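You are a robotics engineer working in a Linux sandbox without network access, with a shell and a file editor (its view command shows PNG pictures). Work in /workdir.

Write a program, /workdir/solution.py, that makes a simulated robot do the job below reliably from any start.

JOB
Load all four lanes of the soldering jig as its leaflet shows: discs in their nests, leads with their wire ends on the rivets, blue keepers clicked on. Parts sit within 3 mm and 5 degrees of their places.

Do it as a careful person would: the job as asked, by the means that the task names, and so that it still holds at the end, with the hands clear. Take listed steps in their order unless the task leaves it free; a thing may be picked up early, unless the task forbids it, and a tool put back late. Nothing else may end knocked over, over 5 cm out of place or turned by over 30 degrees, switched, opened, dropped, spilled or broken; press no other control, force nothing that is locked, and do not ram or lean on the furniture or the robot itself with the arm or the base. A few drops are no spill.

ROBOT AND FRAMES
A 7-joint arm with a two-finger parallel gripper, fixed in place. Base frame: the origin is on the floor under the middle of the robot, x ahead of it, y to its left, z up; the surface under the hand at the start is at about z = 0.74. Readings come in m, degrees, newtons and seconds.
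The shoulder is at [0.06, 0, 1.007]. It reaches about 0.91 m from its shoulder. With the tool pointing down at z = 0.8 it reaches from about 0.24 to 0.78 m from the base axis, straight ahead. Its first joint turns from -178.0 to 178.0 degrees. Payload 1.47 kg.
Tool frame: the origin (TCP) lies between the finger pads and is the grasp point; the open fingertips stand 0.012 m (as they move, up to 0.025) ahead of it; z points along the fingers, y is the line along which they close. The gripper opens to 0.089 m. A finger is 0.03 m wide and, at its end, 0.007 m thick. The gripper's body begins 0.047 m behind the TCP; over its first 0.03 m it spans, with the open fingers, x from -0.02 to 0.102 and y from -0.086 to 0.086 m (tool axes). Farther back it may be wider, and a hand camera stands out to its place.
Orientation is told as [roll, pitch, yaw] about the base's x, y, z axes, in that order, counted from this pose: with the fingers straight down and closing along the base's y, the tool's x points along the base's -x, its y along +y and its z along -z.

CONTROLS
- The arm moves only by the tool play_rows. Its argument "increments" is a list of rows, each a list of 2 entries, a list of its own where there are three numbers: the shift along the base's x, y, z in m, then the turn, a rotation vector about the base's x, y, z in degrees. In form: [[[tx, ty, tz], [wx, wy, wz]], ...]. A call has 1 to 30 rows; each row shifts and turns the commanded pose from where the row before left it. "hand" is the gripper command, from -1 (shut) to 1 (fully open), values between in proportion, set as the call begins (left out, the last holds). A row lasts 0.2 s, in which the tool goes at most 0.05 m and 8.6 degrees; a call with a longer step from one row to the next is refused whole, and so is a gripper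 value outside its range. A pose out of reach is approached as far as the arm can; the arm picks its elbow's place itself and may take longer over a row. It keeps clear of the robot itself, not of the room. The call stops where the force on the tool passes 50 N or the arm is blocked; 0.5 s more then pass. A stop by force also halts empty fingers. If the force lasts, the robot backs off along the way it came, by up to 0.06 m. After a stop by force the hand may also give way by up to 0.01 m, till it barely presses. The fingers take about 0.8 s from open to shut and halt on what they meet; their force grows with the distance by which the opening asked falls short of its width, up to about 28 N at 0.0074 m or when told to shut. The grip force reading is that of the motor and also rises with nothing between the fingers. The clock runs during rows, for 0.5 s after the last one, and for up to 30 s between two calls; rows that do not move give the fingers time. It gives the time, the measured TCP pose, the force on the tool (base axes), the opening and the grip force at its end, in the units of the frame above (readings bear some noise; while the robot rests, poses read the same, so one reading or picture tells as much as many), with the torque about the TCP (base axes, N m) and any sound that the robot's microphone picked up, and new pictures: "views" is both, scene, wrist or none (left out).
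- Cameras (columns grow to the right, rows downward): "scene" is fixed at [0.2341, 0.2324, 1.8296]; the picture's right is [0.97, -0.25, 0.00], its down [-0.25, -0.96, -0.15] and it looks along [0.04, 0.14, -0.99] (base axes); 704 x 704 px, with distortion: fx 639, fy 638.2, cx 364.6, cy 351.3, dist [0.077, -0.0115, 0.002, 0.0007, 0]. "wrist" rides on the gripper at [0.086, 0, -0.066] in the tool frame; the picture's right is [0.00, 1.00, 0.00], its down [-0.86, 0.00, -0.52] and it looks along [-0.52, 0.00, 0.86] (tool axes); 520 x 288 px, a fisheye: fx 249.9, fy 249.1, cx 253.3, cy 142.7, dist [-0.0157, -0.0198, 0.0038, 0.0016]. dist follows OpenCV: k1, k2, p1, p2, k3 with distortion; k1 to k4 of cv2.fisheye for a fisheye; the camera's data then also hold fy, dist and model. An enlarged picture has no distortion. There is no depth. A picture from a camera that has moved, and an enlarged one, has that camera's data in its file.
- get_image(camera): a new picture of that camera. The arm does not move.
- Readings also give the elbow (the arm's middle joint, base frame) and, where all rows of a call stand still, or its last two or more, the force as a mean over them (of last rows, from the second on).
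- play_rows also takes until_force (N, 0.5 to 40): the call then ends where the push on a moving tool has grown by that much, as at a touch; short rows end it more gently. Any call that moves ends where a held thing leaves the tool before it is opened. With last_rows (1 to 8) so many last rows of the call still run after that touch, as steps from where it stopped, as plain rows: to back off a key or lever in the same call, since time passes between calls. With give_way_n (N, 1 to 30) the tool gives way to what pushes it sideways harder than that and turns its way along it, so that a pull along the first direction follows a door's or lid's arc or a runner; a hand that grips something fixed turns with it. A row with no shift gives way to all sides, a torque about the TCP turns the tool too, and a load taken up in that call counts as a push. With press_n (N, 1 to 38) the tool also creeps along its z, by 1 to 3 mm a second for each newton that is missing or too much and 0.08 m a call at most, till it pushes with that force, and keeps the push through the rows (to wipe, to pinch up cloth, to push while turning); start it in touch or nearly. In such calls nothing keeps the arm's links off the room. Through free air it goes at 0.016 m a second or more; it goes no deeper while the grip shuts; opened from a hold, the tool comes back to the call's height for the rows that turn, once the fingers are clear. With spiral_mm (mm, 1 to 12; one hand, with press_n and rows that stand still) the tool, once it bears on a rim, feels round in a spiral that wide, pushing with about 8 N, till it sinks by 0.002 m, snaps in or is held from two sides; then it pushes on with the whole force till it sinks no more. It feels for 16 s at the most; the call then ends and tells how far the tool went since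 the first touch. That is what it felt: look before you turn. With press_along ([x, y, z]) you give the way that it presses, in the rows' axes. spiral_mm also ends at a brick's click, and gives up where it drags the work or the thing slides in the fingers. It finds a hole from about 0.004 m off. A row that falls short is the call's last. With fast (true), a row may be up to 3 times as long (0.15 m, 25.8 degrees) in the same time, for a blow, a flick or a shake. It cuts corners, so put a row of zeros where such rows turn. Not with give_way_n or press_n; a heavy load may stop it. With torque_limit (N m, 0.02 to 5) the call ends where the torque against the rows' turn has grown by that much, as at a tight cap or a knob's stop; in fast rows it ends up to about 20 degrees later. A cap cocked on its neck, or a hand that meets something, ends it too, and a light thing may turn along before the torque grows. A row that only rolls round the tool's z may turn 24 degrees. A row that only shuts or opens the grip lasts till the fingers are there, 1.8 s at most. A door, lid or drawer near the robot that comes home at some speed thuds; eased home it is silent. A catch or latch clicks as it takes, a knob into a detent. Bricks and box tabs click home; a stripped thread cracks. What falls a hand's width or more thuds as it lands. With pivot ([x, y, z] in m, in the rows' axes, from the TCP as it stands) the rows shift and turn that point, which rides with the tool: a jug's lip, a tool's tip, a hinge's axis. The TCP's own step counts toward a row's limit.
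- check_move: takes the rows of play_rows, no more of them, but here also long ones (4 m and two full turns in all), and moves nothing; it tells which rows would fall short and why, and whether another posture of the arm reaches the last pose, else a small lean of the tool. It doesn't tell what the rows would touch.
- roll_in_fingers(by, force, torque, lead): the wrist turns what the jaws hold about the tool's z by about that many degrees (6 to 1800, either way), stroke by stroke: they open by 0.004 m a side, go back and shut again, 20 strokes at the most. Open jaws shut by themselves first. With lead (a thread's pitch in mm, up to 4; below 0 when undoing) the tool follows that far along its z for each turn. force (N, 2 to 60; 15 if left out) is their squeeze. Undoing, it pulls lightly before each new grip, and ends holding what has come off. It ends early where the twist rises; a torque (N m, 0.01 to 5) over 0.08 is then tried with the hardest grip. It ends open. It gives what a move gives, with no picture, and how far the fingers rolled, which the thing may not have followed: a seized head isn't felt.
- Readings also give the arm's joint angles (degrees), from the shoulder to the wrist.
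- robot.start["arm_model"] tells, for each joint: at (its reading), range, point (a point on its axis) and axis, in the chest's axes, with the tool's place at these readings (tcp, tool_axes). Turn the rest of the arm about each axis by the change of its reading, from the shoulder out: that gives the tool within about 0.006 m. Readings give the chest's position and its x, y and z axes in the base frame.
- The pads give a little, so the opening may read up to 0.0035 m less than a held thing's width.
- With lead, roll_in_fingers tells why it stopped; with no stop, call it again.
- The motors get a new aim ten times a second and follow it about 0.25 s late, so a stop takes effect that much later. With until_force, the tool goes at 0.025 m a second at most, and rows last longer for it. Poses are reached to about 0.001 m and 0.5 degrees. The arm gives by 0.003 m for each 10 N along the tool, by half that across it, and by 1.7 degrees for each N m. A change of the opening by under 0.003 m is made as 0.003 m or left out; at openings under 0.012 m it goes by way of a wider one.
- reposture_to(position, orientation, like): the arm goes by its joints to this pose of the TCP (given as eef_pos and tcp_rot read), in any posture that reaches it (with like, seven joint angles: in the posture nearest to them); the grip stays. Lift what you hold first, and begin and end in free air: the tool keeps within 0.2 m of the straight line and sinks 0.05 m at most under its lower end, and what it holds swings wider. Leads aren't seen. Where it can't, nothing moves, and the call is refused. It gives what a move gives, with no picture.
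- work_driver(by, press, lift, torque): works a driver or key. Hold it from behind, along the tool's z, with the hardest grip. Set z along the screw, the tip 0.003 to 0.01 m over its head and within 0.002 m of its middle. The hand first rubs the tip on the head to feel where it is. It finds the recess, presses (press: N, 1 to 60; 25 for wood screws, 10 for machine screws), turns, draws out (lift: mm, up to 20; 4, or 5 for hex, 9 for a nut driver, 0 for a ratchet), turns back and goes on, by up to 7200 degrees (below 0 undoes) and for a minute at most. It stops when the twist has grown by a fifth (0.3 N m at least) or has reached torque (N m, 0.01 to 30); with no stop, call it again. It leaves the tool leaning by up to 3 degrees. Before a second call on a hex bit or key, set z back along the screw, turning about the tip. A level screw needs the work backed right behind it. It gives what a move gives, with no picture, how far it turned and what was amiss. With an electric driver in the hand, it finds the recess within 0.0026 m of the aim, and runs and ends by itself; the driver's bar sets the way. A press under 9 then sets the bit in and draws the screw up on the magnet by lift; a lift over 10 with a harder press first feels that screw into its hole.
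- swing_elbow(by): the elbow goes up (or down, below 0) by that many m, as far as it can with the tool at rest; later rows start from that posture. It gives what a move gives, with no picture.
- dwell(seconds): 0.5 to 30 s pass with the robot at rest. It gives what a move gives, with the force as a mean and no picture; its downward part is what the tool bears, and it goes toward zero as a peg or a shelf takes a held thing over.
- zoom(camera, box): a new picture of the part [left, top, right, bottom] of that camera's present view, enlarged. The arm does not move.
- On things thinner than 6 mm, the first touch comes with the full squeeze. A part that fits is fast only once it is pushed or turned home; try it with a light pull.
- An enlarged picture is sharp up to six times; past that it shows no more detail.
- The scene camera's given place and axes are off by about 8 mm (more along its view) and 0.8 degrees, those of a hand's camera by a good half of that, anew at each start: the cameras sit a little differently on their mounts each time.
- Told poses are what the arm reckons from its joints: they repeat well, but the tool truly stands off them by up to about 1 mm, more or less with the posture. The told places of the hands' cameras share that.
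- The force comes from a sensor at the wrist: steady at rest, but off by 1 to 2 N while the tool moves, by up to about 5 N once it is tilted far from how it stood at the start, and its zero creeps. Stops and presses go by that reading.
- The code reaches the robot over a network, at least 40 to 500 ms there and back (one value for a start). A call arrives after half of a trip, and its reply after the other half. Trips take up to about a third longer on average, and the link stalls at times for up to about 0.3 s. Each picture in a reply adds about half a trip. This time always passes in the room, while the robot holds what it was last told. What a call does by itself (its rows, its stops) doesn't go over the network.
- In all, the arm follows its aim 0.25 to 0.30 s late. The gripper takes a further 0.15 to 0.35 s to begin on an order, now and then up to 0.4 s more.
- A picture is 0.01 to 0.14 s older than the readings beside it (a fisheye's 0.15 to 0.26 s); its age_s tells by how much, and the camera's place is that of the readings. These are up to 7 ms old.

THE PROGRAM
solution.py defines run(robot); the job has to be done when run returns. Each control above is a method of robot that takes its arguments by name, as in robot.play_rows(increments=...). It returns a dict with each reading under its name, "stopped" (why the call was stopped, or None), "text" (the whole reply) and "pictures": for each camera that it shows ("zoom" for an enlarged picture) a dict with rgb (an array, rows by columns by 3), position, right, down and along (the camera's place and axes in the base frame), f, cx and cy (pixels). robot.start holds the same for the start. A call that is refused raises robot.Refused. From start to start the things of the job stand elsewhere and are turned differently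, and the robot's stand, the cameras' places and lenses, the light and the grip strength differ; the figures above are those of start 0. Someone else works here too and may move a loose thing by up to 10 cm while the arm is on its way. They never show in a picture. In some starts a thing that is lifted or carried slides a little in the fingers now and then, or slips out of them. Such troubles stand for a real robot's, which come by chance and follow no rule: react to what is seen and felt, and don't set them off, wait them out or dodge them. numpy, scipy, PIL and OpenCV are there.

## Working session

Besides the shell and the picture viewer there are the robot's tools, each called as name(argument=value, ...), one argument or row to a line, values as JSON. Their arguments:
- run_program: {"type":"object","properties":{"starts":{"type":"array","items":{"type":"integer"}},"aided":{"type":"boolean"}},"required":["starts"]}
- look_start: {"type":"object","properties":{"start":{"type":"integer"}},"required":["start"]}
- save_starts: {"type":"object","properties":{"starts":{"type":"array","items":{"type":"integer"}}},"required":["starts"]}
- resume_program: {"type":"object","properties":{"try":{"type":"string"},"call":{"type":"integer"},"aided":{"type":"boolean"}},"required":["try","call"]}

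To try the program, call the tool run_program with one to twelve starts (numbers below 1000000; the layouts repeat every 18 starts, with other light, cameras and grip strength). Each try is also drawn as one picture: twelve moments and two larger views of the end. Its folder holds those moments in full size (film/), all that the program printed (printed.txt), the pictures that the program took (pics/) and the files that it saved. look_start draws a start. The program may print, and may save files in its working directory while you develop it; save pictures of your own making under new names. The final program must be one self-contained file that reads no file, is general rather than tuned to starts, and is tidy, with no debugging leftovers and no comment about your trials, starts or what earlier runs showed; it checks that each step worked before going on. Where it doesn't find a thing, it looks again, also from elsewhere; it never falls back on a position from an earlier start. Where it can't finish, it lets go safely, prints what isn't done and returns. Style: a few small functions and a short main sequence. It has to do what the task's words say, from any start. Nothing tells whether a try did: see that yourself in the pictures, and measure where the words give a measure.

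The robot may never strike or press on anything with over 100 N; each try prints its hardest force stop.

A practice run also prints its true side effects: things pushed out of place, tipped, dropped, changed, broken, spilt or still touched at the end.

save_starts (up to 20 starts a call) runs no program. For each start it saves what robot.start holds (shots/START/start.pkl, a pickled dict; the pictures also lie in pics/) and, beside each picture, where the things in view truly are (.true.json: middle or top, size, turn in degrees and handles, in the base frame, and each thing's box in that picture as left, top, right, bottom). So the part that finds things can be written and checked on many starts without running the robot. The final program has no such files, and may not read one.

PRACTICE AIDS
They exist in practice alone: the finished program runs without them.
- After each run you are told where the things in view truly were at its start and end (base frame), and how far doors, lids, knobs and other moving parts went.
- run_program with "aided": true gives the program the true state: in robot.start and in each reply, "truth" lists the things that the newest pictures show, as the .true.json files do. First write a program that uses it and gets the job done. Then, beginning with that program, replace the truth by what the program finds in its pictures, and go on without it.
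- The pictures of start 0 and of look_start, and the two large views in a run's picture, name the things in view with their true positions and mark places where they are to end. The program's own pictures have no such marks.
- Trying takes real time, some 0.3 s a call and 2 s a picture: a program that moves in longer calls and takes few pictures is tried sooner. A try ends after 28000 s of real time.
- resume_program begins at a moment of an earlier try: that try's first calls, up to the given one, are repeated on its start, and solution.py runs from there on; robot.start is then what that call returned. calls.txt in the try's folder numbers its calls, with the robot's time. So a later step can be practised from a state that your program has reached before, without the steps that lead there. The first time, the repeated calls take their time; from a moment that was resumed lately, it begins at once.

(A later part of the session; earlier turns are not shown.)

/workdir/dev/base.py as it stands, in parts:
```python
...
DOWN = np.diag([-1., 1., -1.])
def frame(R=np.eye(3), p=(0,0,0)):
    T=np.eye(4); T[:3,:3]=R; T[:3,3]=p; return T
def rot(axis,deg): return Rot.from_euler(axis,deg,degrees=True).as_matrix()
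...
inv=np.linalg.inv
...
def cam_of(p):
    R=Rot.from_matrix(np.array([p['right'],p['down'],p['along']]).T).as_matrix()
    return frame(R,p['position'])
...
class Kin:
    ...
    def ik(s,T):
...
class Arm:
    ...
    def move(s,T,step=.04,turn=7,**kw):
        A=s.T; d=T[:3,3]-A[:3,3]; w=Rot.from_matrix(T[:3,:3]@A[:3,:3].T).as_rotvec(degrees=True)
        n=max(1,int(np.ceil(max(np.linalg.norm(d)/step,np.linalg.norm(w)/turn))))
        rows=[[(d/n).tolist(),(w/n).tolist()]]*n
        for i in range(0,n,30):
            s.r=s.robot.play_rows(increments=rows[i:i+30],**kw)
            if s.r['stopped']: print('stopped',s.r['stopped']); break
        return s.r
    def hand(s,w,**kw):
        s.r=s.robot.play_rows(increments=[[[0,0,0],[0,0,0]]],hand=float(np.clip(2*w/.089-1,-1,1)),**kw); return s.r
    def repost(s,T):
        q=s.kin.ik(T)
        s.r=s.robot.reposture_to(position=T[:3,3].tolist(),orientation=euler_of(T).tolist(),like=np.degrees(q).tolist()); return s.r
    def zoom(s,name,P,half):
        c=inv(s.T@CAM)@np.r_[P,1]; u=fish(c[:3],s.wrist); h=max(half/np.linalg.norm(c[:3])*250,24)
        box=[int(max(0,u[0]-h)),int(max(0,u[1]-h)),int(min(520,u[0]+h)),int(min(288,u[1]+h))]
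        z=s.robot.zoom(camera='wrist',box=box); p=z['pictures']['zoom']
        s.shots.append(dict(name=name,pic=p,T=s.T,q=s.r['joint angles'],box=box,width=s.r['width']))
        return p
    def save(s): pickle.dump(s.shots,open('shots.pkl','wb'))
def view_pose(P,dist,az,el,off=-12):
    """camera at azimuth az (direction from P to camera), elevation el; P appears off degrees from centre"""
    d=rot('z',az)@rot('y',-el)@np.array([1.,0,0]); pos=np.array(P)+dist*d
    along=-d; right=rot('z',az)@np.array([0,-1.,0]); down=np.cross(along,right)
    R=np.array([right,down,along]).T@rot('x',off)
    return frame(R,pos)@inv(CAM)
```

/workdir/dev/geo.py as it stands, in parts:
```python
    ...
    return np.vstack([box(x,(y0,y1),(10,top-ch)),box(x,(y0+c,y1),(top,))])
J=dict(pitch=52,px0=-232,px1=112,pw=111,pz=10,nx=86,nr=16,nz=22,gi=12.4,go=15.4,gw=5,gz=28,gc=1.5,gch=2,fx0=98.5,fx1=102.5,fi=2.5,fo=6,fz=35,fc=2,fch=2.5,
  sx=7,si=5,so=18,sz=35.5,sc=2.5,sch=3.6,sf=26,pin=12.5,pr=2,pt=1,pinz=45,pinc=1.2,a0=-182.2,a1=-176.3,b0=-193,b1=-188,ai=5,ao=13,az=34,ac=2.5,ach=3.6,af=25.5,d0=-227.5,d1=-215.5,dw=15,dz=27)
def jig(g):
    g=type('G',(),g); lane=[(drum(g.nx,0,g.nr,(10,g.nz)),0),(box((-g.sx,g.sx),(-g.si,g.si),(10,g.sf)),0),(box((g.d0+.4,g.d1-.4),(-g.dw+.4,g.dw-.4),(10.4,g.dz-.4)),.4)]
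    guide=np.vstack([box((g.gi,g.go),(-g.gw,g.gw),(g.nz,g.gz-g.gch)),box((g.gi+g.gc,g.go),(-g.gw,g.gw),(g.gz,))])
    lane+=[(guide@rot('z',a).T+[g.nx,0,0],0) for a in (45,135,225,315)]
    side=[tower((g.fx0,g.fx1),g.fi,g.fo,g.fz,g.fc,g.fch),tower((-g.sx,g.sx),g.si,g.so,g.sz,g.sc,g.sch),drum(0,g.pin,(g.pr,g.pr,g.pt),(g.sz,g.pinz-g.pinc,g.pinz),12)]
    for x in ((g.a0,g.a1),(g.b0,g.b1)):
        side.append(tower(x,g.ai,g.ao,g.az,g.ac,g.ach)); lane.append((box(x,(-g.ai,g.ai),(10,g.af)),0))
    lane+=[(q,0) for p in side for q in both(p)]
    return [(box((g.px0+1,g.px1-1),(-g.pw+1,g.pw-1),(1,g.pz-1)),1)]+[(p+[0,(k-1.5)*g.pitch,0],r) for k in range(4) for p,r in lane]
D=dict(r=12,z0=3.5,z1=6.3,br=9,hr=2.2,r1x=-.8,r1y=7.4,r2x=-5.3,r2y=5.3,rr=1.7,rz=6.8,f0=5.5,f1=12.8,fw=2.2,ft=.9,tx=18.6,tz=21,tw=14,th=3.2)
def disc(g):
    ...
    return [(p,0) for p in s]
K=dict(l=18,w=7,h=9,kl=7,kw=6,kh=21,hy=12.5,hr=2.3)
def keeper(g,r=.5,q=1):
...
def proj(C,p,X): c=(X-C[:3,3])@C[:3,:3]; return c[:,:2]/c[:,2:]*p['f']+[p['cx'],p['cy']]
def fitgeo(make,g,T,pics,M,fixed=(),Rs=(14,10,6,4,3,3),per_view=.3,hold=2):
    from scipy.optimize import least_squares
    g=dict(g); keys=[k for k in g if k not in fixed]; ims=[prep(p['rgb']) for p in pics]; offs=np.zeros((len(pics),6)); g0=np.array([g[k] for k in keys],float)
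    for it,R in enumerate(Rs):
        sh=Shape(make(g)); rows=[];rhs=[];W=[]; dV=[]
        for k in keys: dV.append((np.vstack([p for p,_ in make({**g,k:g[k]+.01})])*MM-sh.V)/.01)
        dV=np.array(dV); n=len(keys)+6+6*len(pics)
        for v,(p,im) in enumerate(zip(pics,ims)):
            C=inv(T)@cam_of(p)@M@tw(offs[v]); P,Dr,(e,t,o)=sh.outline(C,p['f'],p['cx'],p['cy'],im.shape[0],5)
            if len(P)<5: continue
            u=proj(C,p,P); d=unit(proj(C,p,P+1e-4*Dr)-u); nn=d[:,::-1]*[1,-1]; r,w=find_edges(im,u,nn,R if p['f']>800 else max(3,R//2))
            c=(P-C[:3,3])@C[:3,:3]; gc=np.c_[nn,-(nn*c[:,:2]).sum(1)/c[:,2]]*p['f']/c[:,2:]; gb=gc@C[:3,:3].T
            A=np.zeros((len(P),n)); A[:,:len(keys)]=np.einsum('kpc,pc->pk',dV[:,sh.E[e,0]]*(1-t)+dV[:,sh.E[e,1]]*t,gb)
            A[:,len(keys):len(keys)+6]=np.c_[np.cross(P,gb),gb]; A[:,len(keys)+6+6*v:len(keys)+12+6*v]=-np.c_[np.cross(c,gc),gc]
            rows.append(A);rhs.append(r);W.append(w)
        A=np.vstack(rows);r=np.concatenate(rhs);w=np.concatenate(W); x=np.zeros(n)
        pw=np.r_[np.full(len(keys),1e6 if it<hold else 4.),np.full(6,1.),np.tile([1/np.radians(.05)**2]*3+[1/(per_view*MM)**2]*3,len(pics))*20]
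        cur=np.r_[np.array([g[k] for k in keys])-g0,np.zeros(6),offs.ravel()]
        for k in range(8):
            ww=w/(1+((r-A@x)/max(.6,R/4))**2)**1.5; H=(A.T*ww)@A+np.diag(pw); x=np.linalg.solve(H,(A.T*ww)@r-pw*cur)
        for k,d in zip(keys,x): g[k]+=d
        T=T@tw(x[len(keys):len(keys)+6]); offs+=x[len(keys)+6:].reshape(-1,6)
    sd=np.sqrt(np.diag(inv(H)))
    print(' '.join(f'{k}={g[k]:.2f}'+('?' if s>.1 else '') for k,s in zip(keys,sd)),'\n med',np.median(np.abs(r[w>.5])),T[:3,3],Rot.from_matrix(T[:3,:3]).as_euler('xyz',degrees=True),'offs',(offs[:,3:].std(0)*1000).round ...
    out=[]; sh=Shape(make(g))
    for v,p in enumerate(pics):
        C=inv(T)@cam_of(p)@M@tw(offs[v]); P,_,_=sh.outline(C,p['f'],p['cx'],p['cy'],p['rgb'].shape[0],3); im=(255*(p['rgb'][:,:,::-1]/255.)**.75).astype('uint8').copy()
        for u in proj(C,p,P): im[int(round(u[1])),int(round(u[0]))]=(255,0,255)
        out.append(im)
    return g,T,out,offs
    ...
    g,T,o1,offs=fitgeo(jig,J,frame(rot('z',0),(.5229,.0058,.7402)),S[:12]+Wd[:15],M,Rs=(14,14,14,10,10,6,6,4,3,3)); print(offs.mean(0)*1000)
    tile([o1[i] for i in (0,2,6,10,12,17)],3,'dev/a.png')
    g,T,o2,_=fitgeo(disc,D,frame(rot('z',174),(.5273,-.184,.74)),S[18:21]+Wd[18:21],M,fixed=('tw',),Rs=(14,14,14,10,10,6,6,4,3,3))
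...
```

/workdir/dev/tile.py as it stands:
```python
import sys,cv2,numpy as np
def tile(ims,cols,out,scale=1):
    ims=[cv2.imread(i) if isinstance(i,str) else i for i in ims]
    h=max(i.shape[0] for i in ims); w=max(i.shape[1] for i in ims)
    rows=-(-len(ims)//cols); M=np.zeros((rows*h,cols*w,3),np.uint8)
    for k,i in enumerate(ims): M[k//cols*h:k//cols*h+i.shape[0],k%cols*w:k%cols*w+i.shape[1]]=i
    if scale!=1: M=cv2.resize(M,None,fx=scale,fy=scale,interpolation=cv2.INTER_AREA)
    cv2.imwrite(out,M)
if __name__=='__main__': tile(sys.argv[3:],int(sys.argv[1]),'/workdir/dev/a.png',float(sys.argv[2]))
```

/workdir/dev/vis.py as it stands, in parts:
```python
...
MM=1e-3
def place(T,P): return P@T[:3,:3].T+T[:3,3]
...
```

View /workdir/dev/a.png

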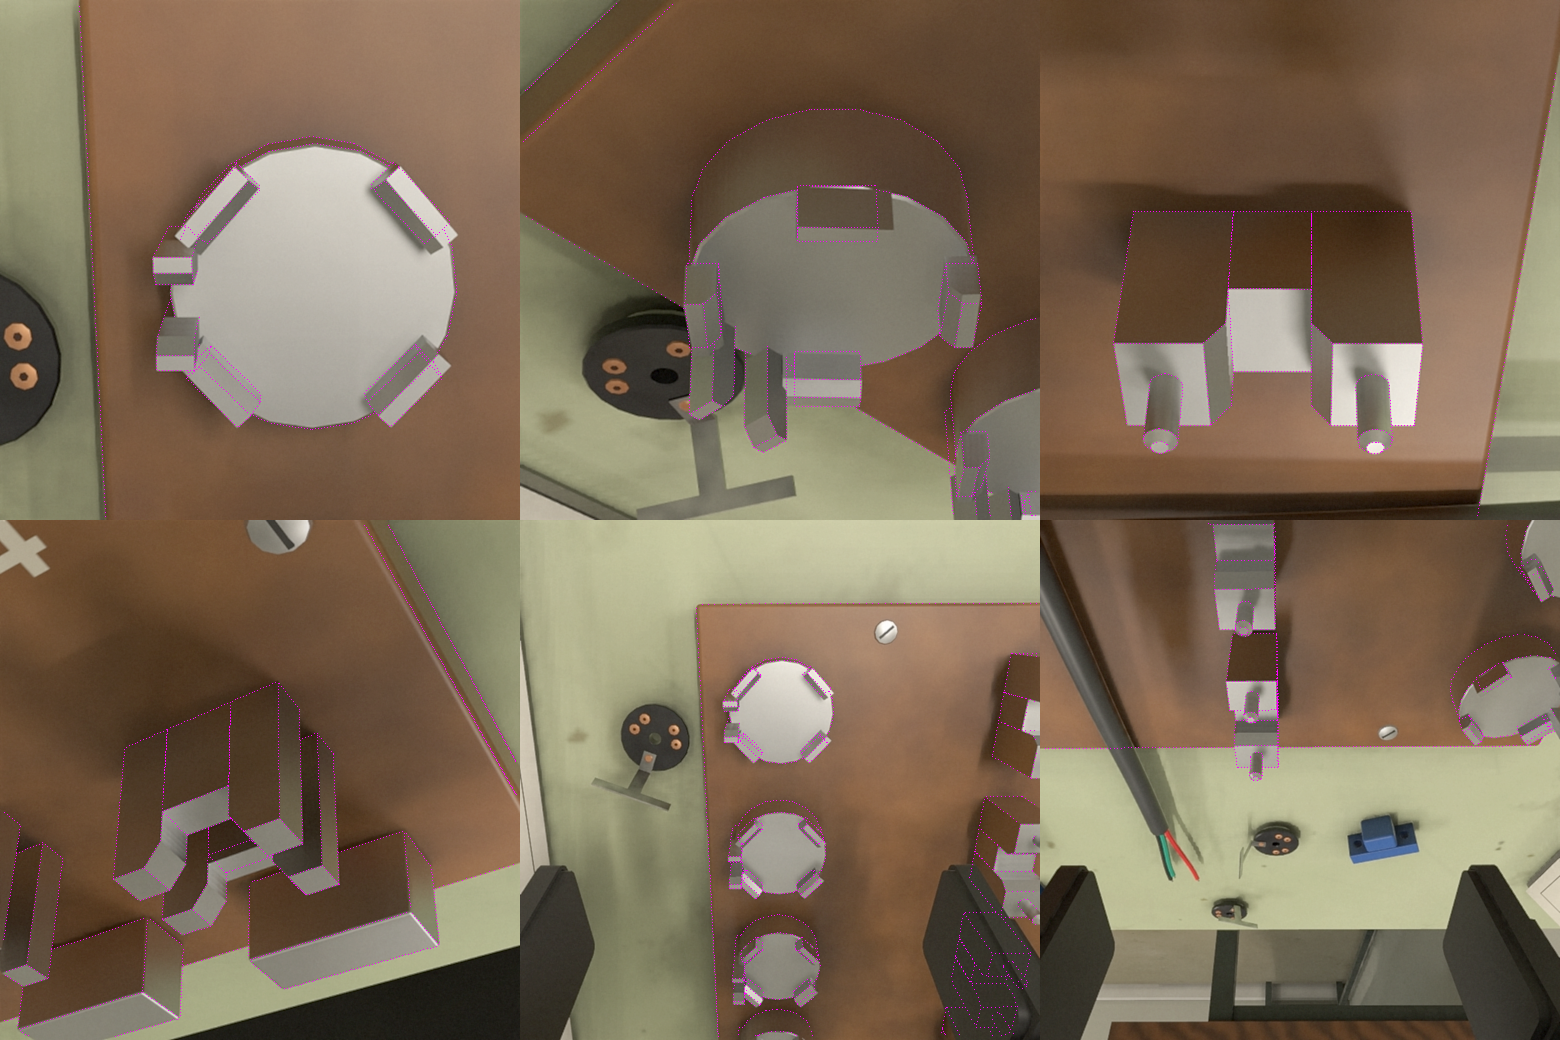

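View /workdir/dev/b.png

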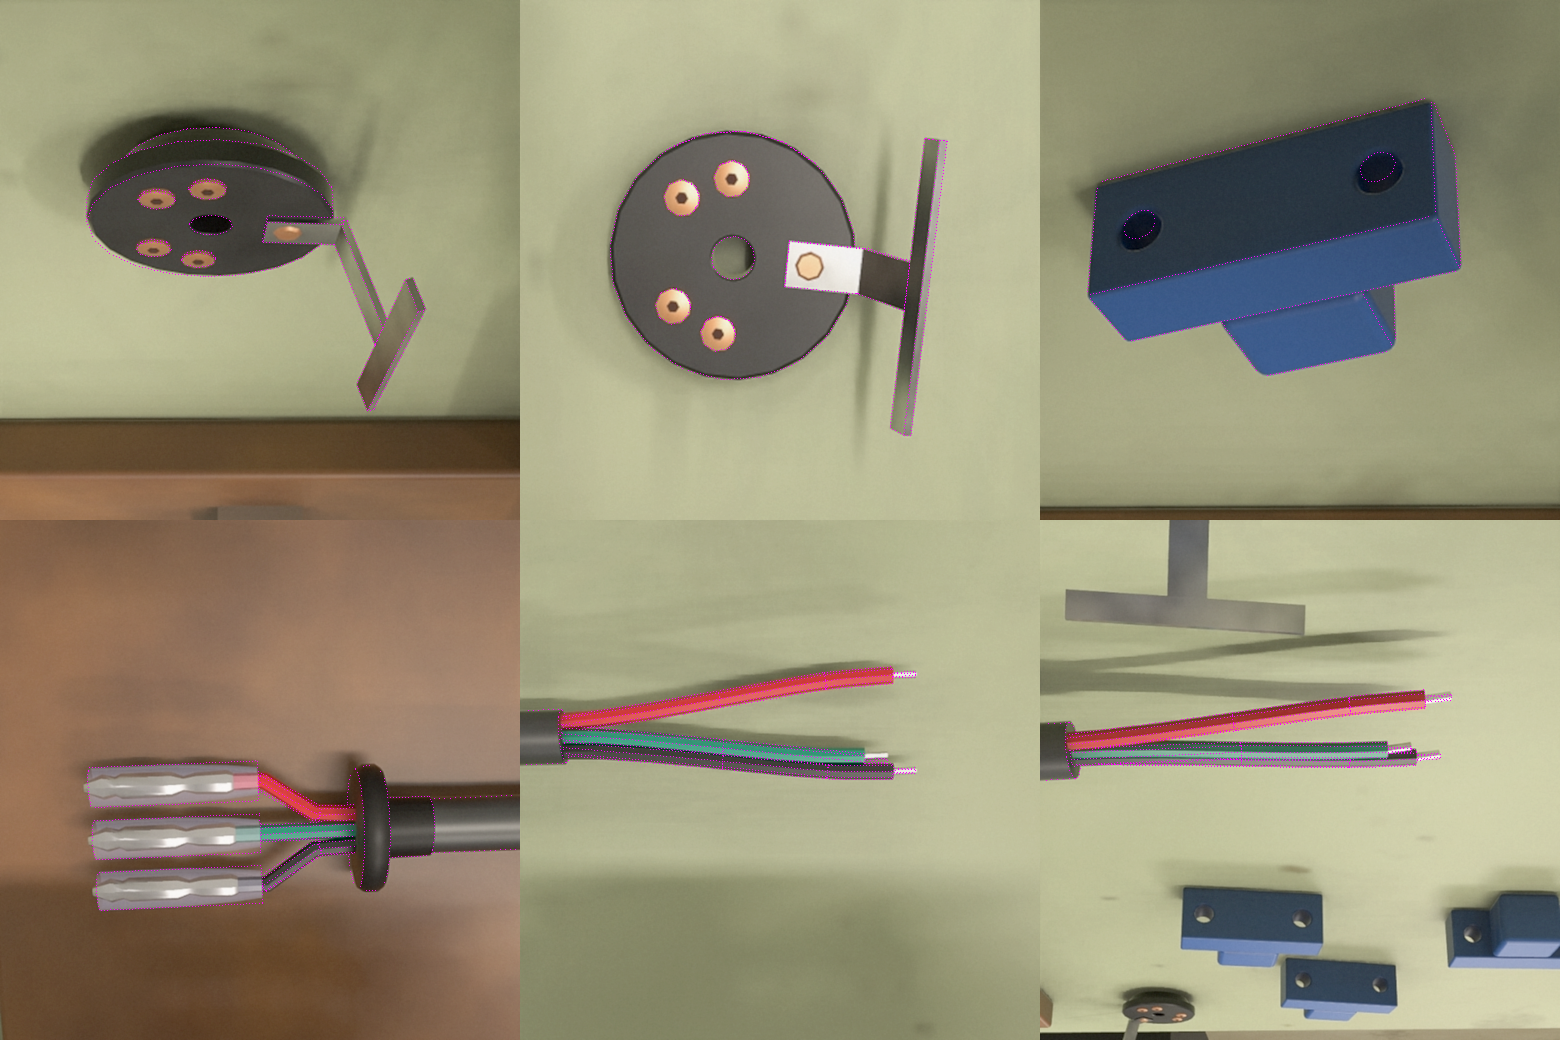

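```bash
cd /workdir; python3 - <<'E'
s=open('dev/geo.py').read()
s=s.replace("for a in (45,135,225,315)","for a in (g.ga,-g.ga,g.gb,-g.gb)")
s=s.replace("J=dict(pitch=52,px0=-232,px1=112,pw=111,pz=10,nx=86,nr=16,nz=22,gi=12.4,go=15.4,gw=5,gz=28,","J=dict(ga=40,gb=140,pitch=52,px0=-235,px1=113,pw=112,pz=10,nx=85,nr=17,nz=21.6,gi=13.3,go=17,gw=5,gz=27.5,")
s=s.replace("D=dict(r=12,z0=3.5,z1=6.3,br=9,hr=2.2,r1x=-.8,r1y=7.4,r2x=-5.3,r2y=5.3,rr=1.7,rz=6.8,f0=5.5,f1=12.8,fw=2.2,ft=.9,tx=18.6,tz=21,tw=14,th=3.2)","D=dict(r=12.8,z0=3,z1=6,br=9.5,hr=2.25,r1x=-.8,r1y=8,r2x=-5.7,r2y=5.6,rr=1.8,rz=6.5,f0=5.6,f1=13.5,fw=2.3,ft=.8,tx=18.8,tz=20.6,tw=14,th=3.3)")
s=s.replace("K=dict(l=18,w=7,h=9,kl=7,kw=6,kh=21,hy=12.5,hr=2.3)","K=dict(l=18,w=7,h=9,kl=7.5,kw=6.5,kh=21,hy=12.5,hr=2.4)")
s=s.replace("per_view=.3,hold=2)","per_view=.3,hold=2,pp=(1,1,1,1,1,1))").replace("np.full(6,1.)","np.array(pp,float)")
s=s[:s.index("    tile([o1[i]")]+'''
    g,T,o2,_=fitgeo(disc,D,frame(rot('z',174),(.5273,-.184,.7405)),S[18:21]+Wd[18:21],M,Rs=(8,8,8,6,6,4,3,3),pp=(1e12,1e12,1,1,1,1e14))
    g,T,o2b,_=fitgeo(disc,D,frame(rot('z',68),(.654-.0033*np.cos(np.radians(68)),-.058-.0033*np.sin(np.radians(68)),.7405)),S[:5]+Wd[:5],M,Rs=(8,8,8,6,6,4,3,3),pp=(1e12,1e12,1,1,1,1e14))
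    g,T,o3,_=fitgeo(keeper,K,frame(rot('z',-160+90)@rot('y',-90),(.583+.0105*np.cos(np.radians(-70)),-.178+.0105*np.sin(np.radians(-70)),.7475)),S[21:23]+Wd[21:23]+Wd[18:20]+Wd[5:6],M,Rs=(20,20,14,10,10,6,6,4,3,3),pp=(1,1e12,1e12,1,1,1),hold=4)
    g,T,o4,_=fitgeo(keeper,K,frame(rot('z',-99+90)@rot('y',-90),(.374+.0105*np.cos(np.radians(-9)),-.182+.0105*np.sin(np.radians(-9)),.7475)),S[23:25]+Wd[23:25]+S[16:17]+Wd[15:17],M,Rs=(20,20,14,10,10,6,6,4,3,3),pp=(1,1e12,1e12,1,1,1),hold=4)
    tile([o1[0],o2[0],o2[2],o3[1],o4[0],o4[1]],3,'dev/b.png')
'''
open('dev/geo.py','w').write(s)
E
python3 dev/geo.py
```

```text
ga=42.00 gb=137.99 pitch=52.09 px0=-235.10 px1=112.96 pw=112.03 pz=9.72 nx=85.03 nr=17.10 nz=21.59 gi=13.21 go=16.91 gw=5.05 gz=27.53 gc=1.60 gch=1.64 fx0=98.71 fx1=102.90 fi=2.87 fo=6.27 fz=34.47 fc=1.69 fch=2.35 sx=7.06 si=5.09 so=18.08 sz=34.79 sc=2.48 sch=3.55 sf=25.19 pin=12.52 pr=2.03 pt=1.03 pinz=44.83 pinc=1.07 a0=-182.48 a1=-176.35 b0=-193.11 b1=-187.98 ai=5.40 ao=13.08 az=33.78 ac=2.47 ach=3.55 af=25.14 d0=-227.49 d1=-215.32 dw=15.01 dz=26.22 
 med 0.22191414 [0.5229 0.006  0.7406] [-0.0744 -0.1065  0.0528] offs [0.11 0.12 0.08]
[-0.0649  0.0688  0.0013  0.0469  0.0256  0.0093]
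r=12.87 z0=2.97 z1=5.84 br=8.95 hr=2.23 r1x=-0.83 r1y=7.98 r2x=-5.76 r2y=5.57 rr=1.85 rz=6.43 f0=5.68 f1=13.63 fw=2.34 ft=0.76 tx=18.97 tz=20.82 tw=14.06 th=3.35 
 med 0.26516262 [ 0.5274 -0.184   0.7405] [  0.       0.     173.9689] offs [0.06 0.05 0.02]
r=12.81 z0=4.03 z1=6.19 br=8.63 hr=2.13 r1x=-0.78 r1y=8.00 r2x=-5.71 r2y=5.59 rr=1.88 rz=6.73 f0=5.89 f1=13.57? fw=2.38 ft=0.58 tx=19.02 tz=21.08 tw=14.12 th=3.31 
 med 0.36560696 [ 0.6541 -0.0601  0.7405] [-0.     -0.     68.5255] offs [0.07 0.07 0.01]
l=17.93 w=7.08 h=9.14 kl=7.83 kw=6.97 kh=21.05 hy=12.47 hr=1.79 
 med 0.28051078 [ 0.5872 -0.1868  0.7475] [-69.5005 -90.       0.    ] offs [0.03 0.06 0.02]
l=17.95 w=7.21 h=8.91 kl=7.96 kw=6.74 kh=21.01 hy=12.50 hr=2.15 
 med 0.344834 [ 0.3853 -0.183   0.7471] [ -8.4516 -90.       0.    ] offs [0.05 0.07 0.03]<sys>:0: UserWarning: Gimbal lock detected. Setting third angle to zero since it is not possible to uniquely determine all angles.
```

View /workdir/dev/b.png

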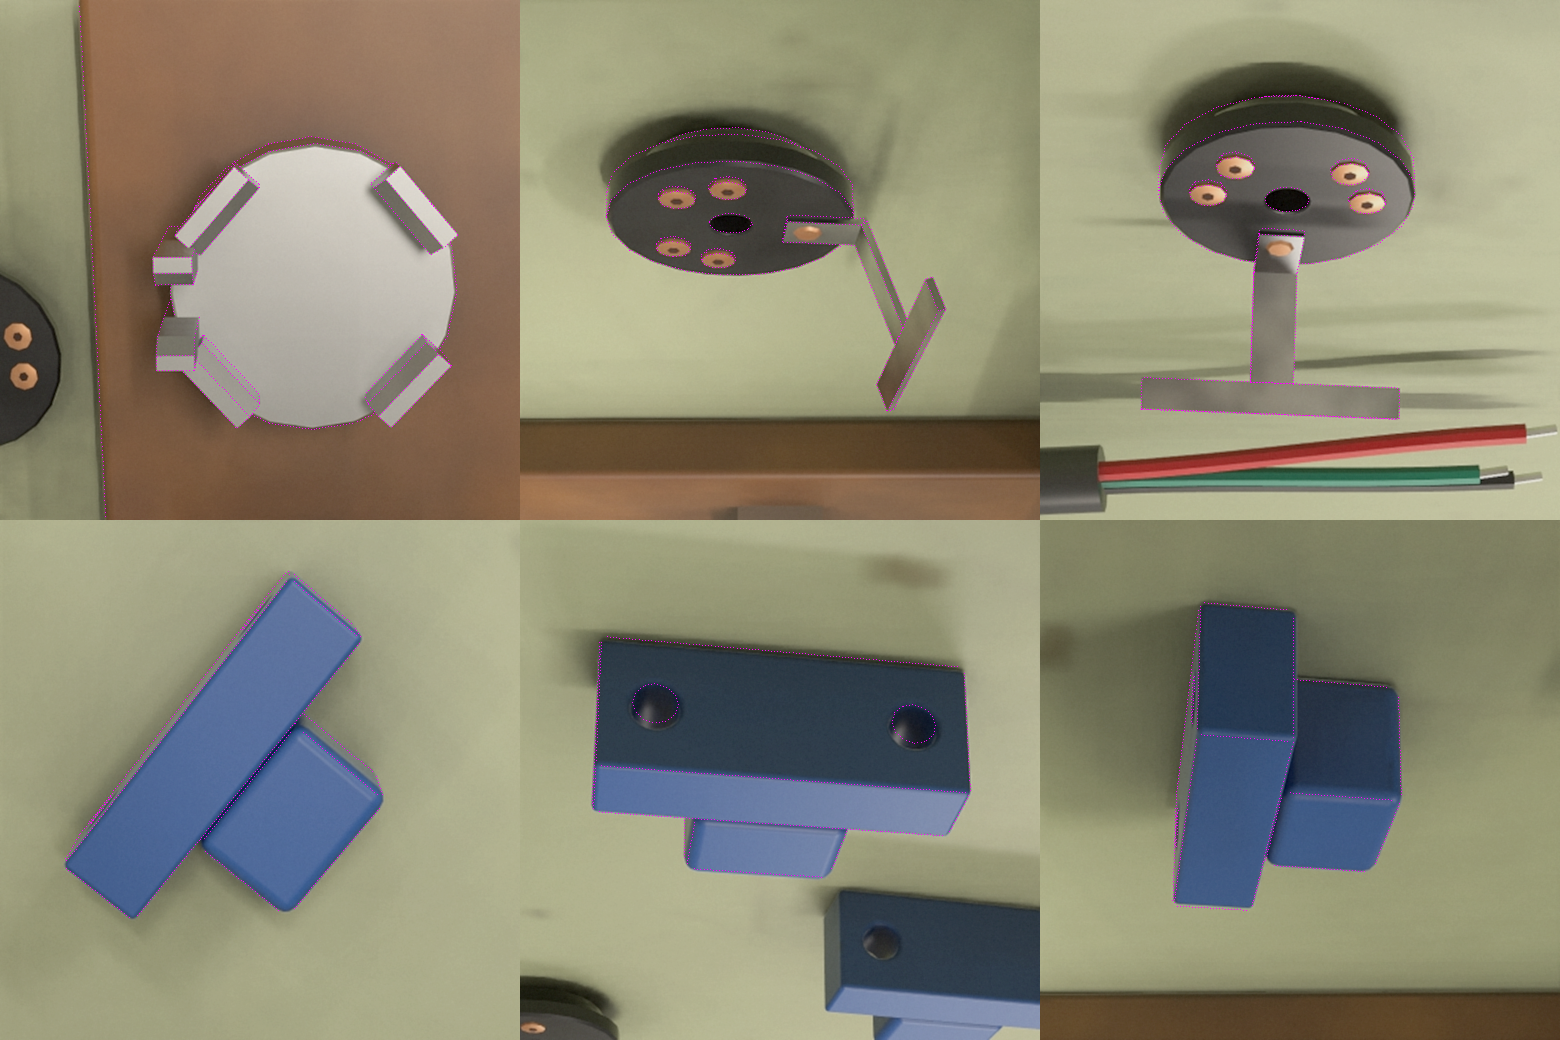

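```bash
cd /workdir
cat > dev/e3.py <<'E'
def run(robot):
    a=Arm(robot); cam=robot.start['pictures']['scene']; Cs=cam_of(cam)
    def zs(name,P,half):
        c=inv(Cs)@np.r_[P,1]; u=c[:2]/c[2]*cam['f']+[cam['cx'],cam['cy']]; h=half/c[2]*cam['f']
        z=robot.zoom(camera='scene',box=[int(np.clip(v,0,704)) for v in (u[0]-h,u[1]-h,u[0]+h,u[1]+h)]); a.shots.append(dict(name=name,pic=z['pictures']['zoom'],T=a.T,q=a.r['joint angles'],width=a.r['width'])); a.save()
    a.repost(frame(rot('z',90)@DOWN,(.4,.1,1.0)))
    base=rot('x',80)
    for nm,R in (('side',base@rot('z',180)@DOWN),('flat',base@rot('z',90)@DOWN)):
        T=frame(R,(.38,.2,1.1)); print(a.kin.ik(T)); a.repost(T); print(a.r['joint angles'])
        for w in ((.018,) if nm=='side' else (.018,)):
            a.hand(w); zs(nm,(a.T@[0,0,-.1,1])[:3],.17); zs(nm+'z',(a.T@[0,0,-.02,1])[:3],.06)
    T=frame(base@rot('z',-90)@DOWN,(.38,.2,1.1)); 
    try:
        a.repost(T)
        for w in (0,.018,.04):
            a.hand(w); zs('back%d'%(w*1000),(a.T@[0,0,-.03,1])[:3],.08)
        zs('back',(a.T@[0,0,-.1,1])[:3],.17)
    except Exception as e: print(e)
    a.repost(frame(rot('z',180)@DOWN,(.45,.2,1.0))); a.hand(.089)
    for P,az,el,d in (((.474,.292,.755),-90,75,.3),((.474,.292,.755),0,60,.3),((.40,.292,.755),-60,45,.2),((.57,.25,.755),-90,45,.18),((.40,.25,.755),0,45,.18),((.57,.292,.755),0,55,.2)):
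        a.move(view_pose(P,d,az,el,-8)); a.r=robot.dwell(seconds=.5)
        z=robot.zoom(camera='wrist',box=[120,0,400,280] if d>.25 else [170,20,340,190]); a.shots.append(dict(name='rest',pic=z['pictures']['zoom'],T=a.T)); a.save()
    for k in range(3):
        for d in ((.01,0,0),(0,0,-.01),(0,.01,0),(0,0,-.01),(-.003,0,0),(.001,0,0),(0,-.001,0),(0,0,.02)):
            p0=np.array(a.r['eef_pos']); a.r=robot.play_rows(increments=[[[v/4 for v in d],[0,0,0]]]*4); p1=np.array(a.r['eef_pos']); a.r=robot.dwell(seconds=1.)
            print(d,((p1-p0-d)*1000).round(1),((np.array(a.r['eef_pos'])-p1)*1000).round(1),a.r['tcp_rot'])
E
cat dev/base.py dev/e3.py > solution.py
```

```text
(no output)
```

run_program(
  starts=[4],
  aided=true,
)

```text
start 4: the program ran to its end; ended at 127 s after 85 calls; force stops 0; side effects: none; picture: runs/006_start4/film.png
truly, at the start (base frame, m): black holder disc middle [0.523, -0.185, 0.751], turned -6.0 degrees; straight holder lead middle [0.464, 0.385, 0.757], turned -84.0 degrees; black holder disc middle [0.289, -0.143, 0.751], turned -49.0 degrees; straight holder lead middle [0.509, 0.313, 0.766], turned -90.0 degrees; black holder disc middle [0.493, -0.273, 0.751], turned -118.0 degrees; straight holder lead middle [0.466, -0.062, 0.756], turned -178.0 degrees; black holder disc middle [0.654, -0.058, 0.751], turned -112.0 degrees; straight holder lead middle [0.512, 0.182, 0.747], turned -97.0 degrees; blue keeper middle [0.371, -0.255, 0.747], turned 86.0 degrees; blue keeper middle [0.374, -0.182, 0.747], turned -99.0 degrees; blue keeper middle [0.319, -0.206, 0.747], turned -103.0 degrees; blue keeper middle [0.583, -0.178, 0.747], turned -160.0 degrees; leaflet middle [0.796, -0.039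, 0.873], turned -93.0 degrees
truly, at the end (base frame, m): black holder disc middle [0.523, -0.185, 0.751], turned -6.0 degrees; straight holder lead middle [0.464, 0.385, 0.757], turned -84.0 degrees; black holder disc middle [0.289, -0.143, 0.751], turned -49.0 degrees; straight holder lead middle [0.509, 0.313, 0.766], turned -90.0 degrees; black holder disc middle [0.493, -0.273, 0.751], turned -118.0 degrees; straight holder lead middle [0.466, -0.062, 0.756], turned -178.0 degrees; black holder disc middle [0.654, -0.058, 0.751], turned -112.0 degrees; straight holder lead middle [0.512, 0.182, 0.747], turned -97.0 degrees; blue keeper middle [0.371, -0.255, 0.747], turned 86.0 degrees; blue keeper middle [0.374, -0.182, 0.747], turned -99.0 degrees; blue keeper middle [0.319, -0.206, 0.747], turned -103.0 degrees; blue keeper middle [0.583, -0.178, 0.747], turned -160.0 degrees; lead rest middle [0.474, 0.292, 0.754], turned -90.0 degrees; folded teal t-shirt middle [0.638, 0.628, 0.769], turned -89.0 degrees; folded teal t-shirt middle [0.645, 0.631, 0.749], turned -91.0 degrees; yellow tray middle [0.35, 0.535, 0.755], turned -90.0 degrees
[-0.1405 -0.4298  0.      2.5491  1.3486  1.598  -0.5641]
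[-6.8, -24.9, -1.0, 146.1, 77.0, 90.8, -31.9]
[-0.1405 -0.4298  0.      2.5492  1.3486  1.598   1.0068]
[-8.9, -24.6, 0.8, 146.1, 77.5, 91.8, 57.7]
(0.01, 0, 0) [ 0.1  0.  -0.3] [-0.1  0.1  0. ] [-0.1, -11.6, -180.0]
(0, 0, -0.01) [ 0.2  0.  -0.7] [-0.1  0.   0.9] [-0.1, -11.7, -180.0]
(0, 0.01, 0) [-0.2 -0.1 -0.7] [ 0.1 -0.3  0.1] [-0.1, -11.6, -180.0]
(0, 0, -0.01) [0.4 0.1 0.5] [0.1 0.1 0.2] [-0.1, -11.6, -180.0]
(-0.003, 0, 0) [-0.2  1.   0.1] [ 0.  -0.1 -0.2] [-0.1, -11.6, -180.0]
(0.001, 0, 0) [ 0.1 -0.3 -0.1] [0.1 0.  0.1] [-0.1, -11.6, -180.0]
(0, -0.001, 0) [-0.3 -0.1  0.1] [ 0.   0.1 -0.1] [-0.1, -11.6, -180.0]
(0, 0, 0.02) [-0.2 -0.2 -0.2] [ 0.   0.  -0.2] [-0.1, -11.6, -180.0]
(0.01, 0, 0) [-0.1  0.4  0.2] [ 0.  -0.1  0. ] [-0.1, -11.7, -180.0]
(0, 0, -0.01) [ 0.   0.1 -0.4] [0.1 0.1 0.4] [-0.1, -11.6, -180.0]
(0, 0.01, 0) [ 0.  -0.7 -0.2] [-0.1  0.  -0.1] [-0.1, -11.6, -180.0]
(0, 0, -0.01) [ 0.  -0.1  0.1] [ 0.   0.  -0.1] [-0.1, -11.6, -180.0]
(-0.003, 0, 0) [-0.1  0.9  0. ] [ 0.1 -0.1  0. ] [-0.1, -11.7, -180.0]
(0.001, 0, 0) [-0.3 -0.3  0.1] [0.  0.1 0. ] [-0.1, -11.6, -180.0]
(0, -0.001, 0) [ 0.1 -0.2 -0.2] [0.  0.1 0. ] [-0.1, -11.6, -180.0]
(0, 0, 0.02) [-0.7  0.3  0.8] [ 0.   0.  -0.4] [-0.1, -11.6, -180.0]
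(0.01, 0, 0) [-0.2 -0.2 -1. ] [0.  0.1 0.3] [-0.1, -11.7, 180.0]
(0, 0, -0.01) [0.7 0.3 0.7] [0.  0.1 0.2] [-0.1, -11.6, -180.0]
(0, 0.01, 0) [-0.4 -0.4 -0.2] [ 0.2 -0.2  0.3] [-0.1, -11.7, 180.0]
(0, 0, -0.01) [ 0.3  0.  -0.1] [-0.1  0.  -0.1] [-0.1, -11.7, -180.0]
(-0.003, 0, 0) [-0.5  0.1  0. ] [-0.1 -0.1 -0.2] [-0.1, -11.7, 180.0]
(0.001, 0, 0) [ 0.1 -0.2 -0.2] [0.  0.  0.1] [-0.1, -11.7, -180.0]
(0, -0.001, 0) [0. 1. 0.] [0. 0. 0.] [-0.1, -11.7, -180.0]
(0, 0, 0.02) [ 0.1 -1.   0.5] [0.1 0.  0.1] [-0.1, -11.7, 180.0]
```

```bash
cd /workdir; cat > dev/grip_view.py <<'E'
import sys; sys.path.insert(0,'/workdir/dev')
from geo import *
from tile import tile
S=pickle.load(open('runs/006_start4/shots.pkl','rb')); print([s['name'] for s in S])
def rect(s,axis,lo,hi,k,other=0):
    p=s['pic']; C=cam_of(p); a=np.arange(lo[0],hi[0],1/k); z=np.arange(lo[1],hi[1],1/k); A,Z=np.meshgrid(a,z)
    P=np.full(A.shape+(3,),float(other)); P[...,axis]=A; P[...,2]=Z; u=proj(C,p,place(s['T'],P.reshape(-1,3)*MM)).reshape(A.shape+(2,)).astype(np.float32)
    im=cv2.remap(p['rgb'][:,:,::-1],u[...,0],u[...,1],1); im=(255*(im/255.)**.55).astype('uint8').copy(); st=10 if k>4 else 50
    for v in range(-300,300,st):
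        x=int((v-lo[0])*k); y=int((v-lo[1])*k); im[::3,x:x+1]=(0,0,255) if x>=0 else im[::3,x:x+1]; 
        if y>=0: im[y:y+1,::3]=(0,0,255)
        cv2.putText(im,str(v),(x,10),0,.35,(255,0,0)); cv2.putText(im,str(v),(0,y),0,.35,(255,0,0))
    return im
d={s['name']:s for s in S}
tile([rect(d['side'],0,(-130,-290),(130,50),2),rect(d['flat'],1,(-130,-290),(130,50),2),rect(d['flatz'],1,(-55,-80),(55,45),5,15)],3,'dev/a.png')
tile([s['pic']['rgb'][:,:,::-1] for s in S if s['name']=='rest'],3,'dev/b.png')
E
python3 dev/grip_view.py
```

```text
['side', 'sidez', 'flat', 'flatz', 'back0', 'back18', 'back40', 'back', 'rest', 'rest', 'rest', 'rest', 'rest', 'rest']
```

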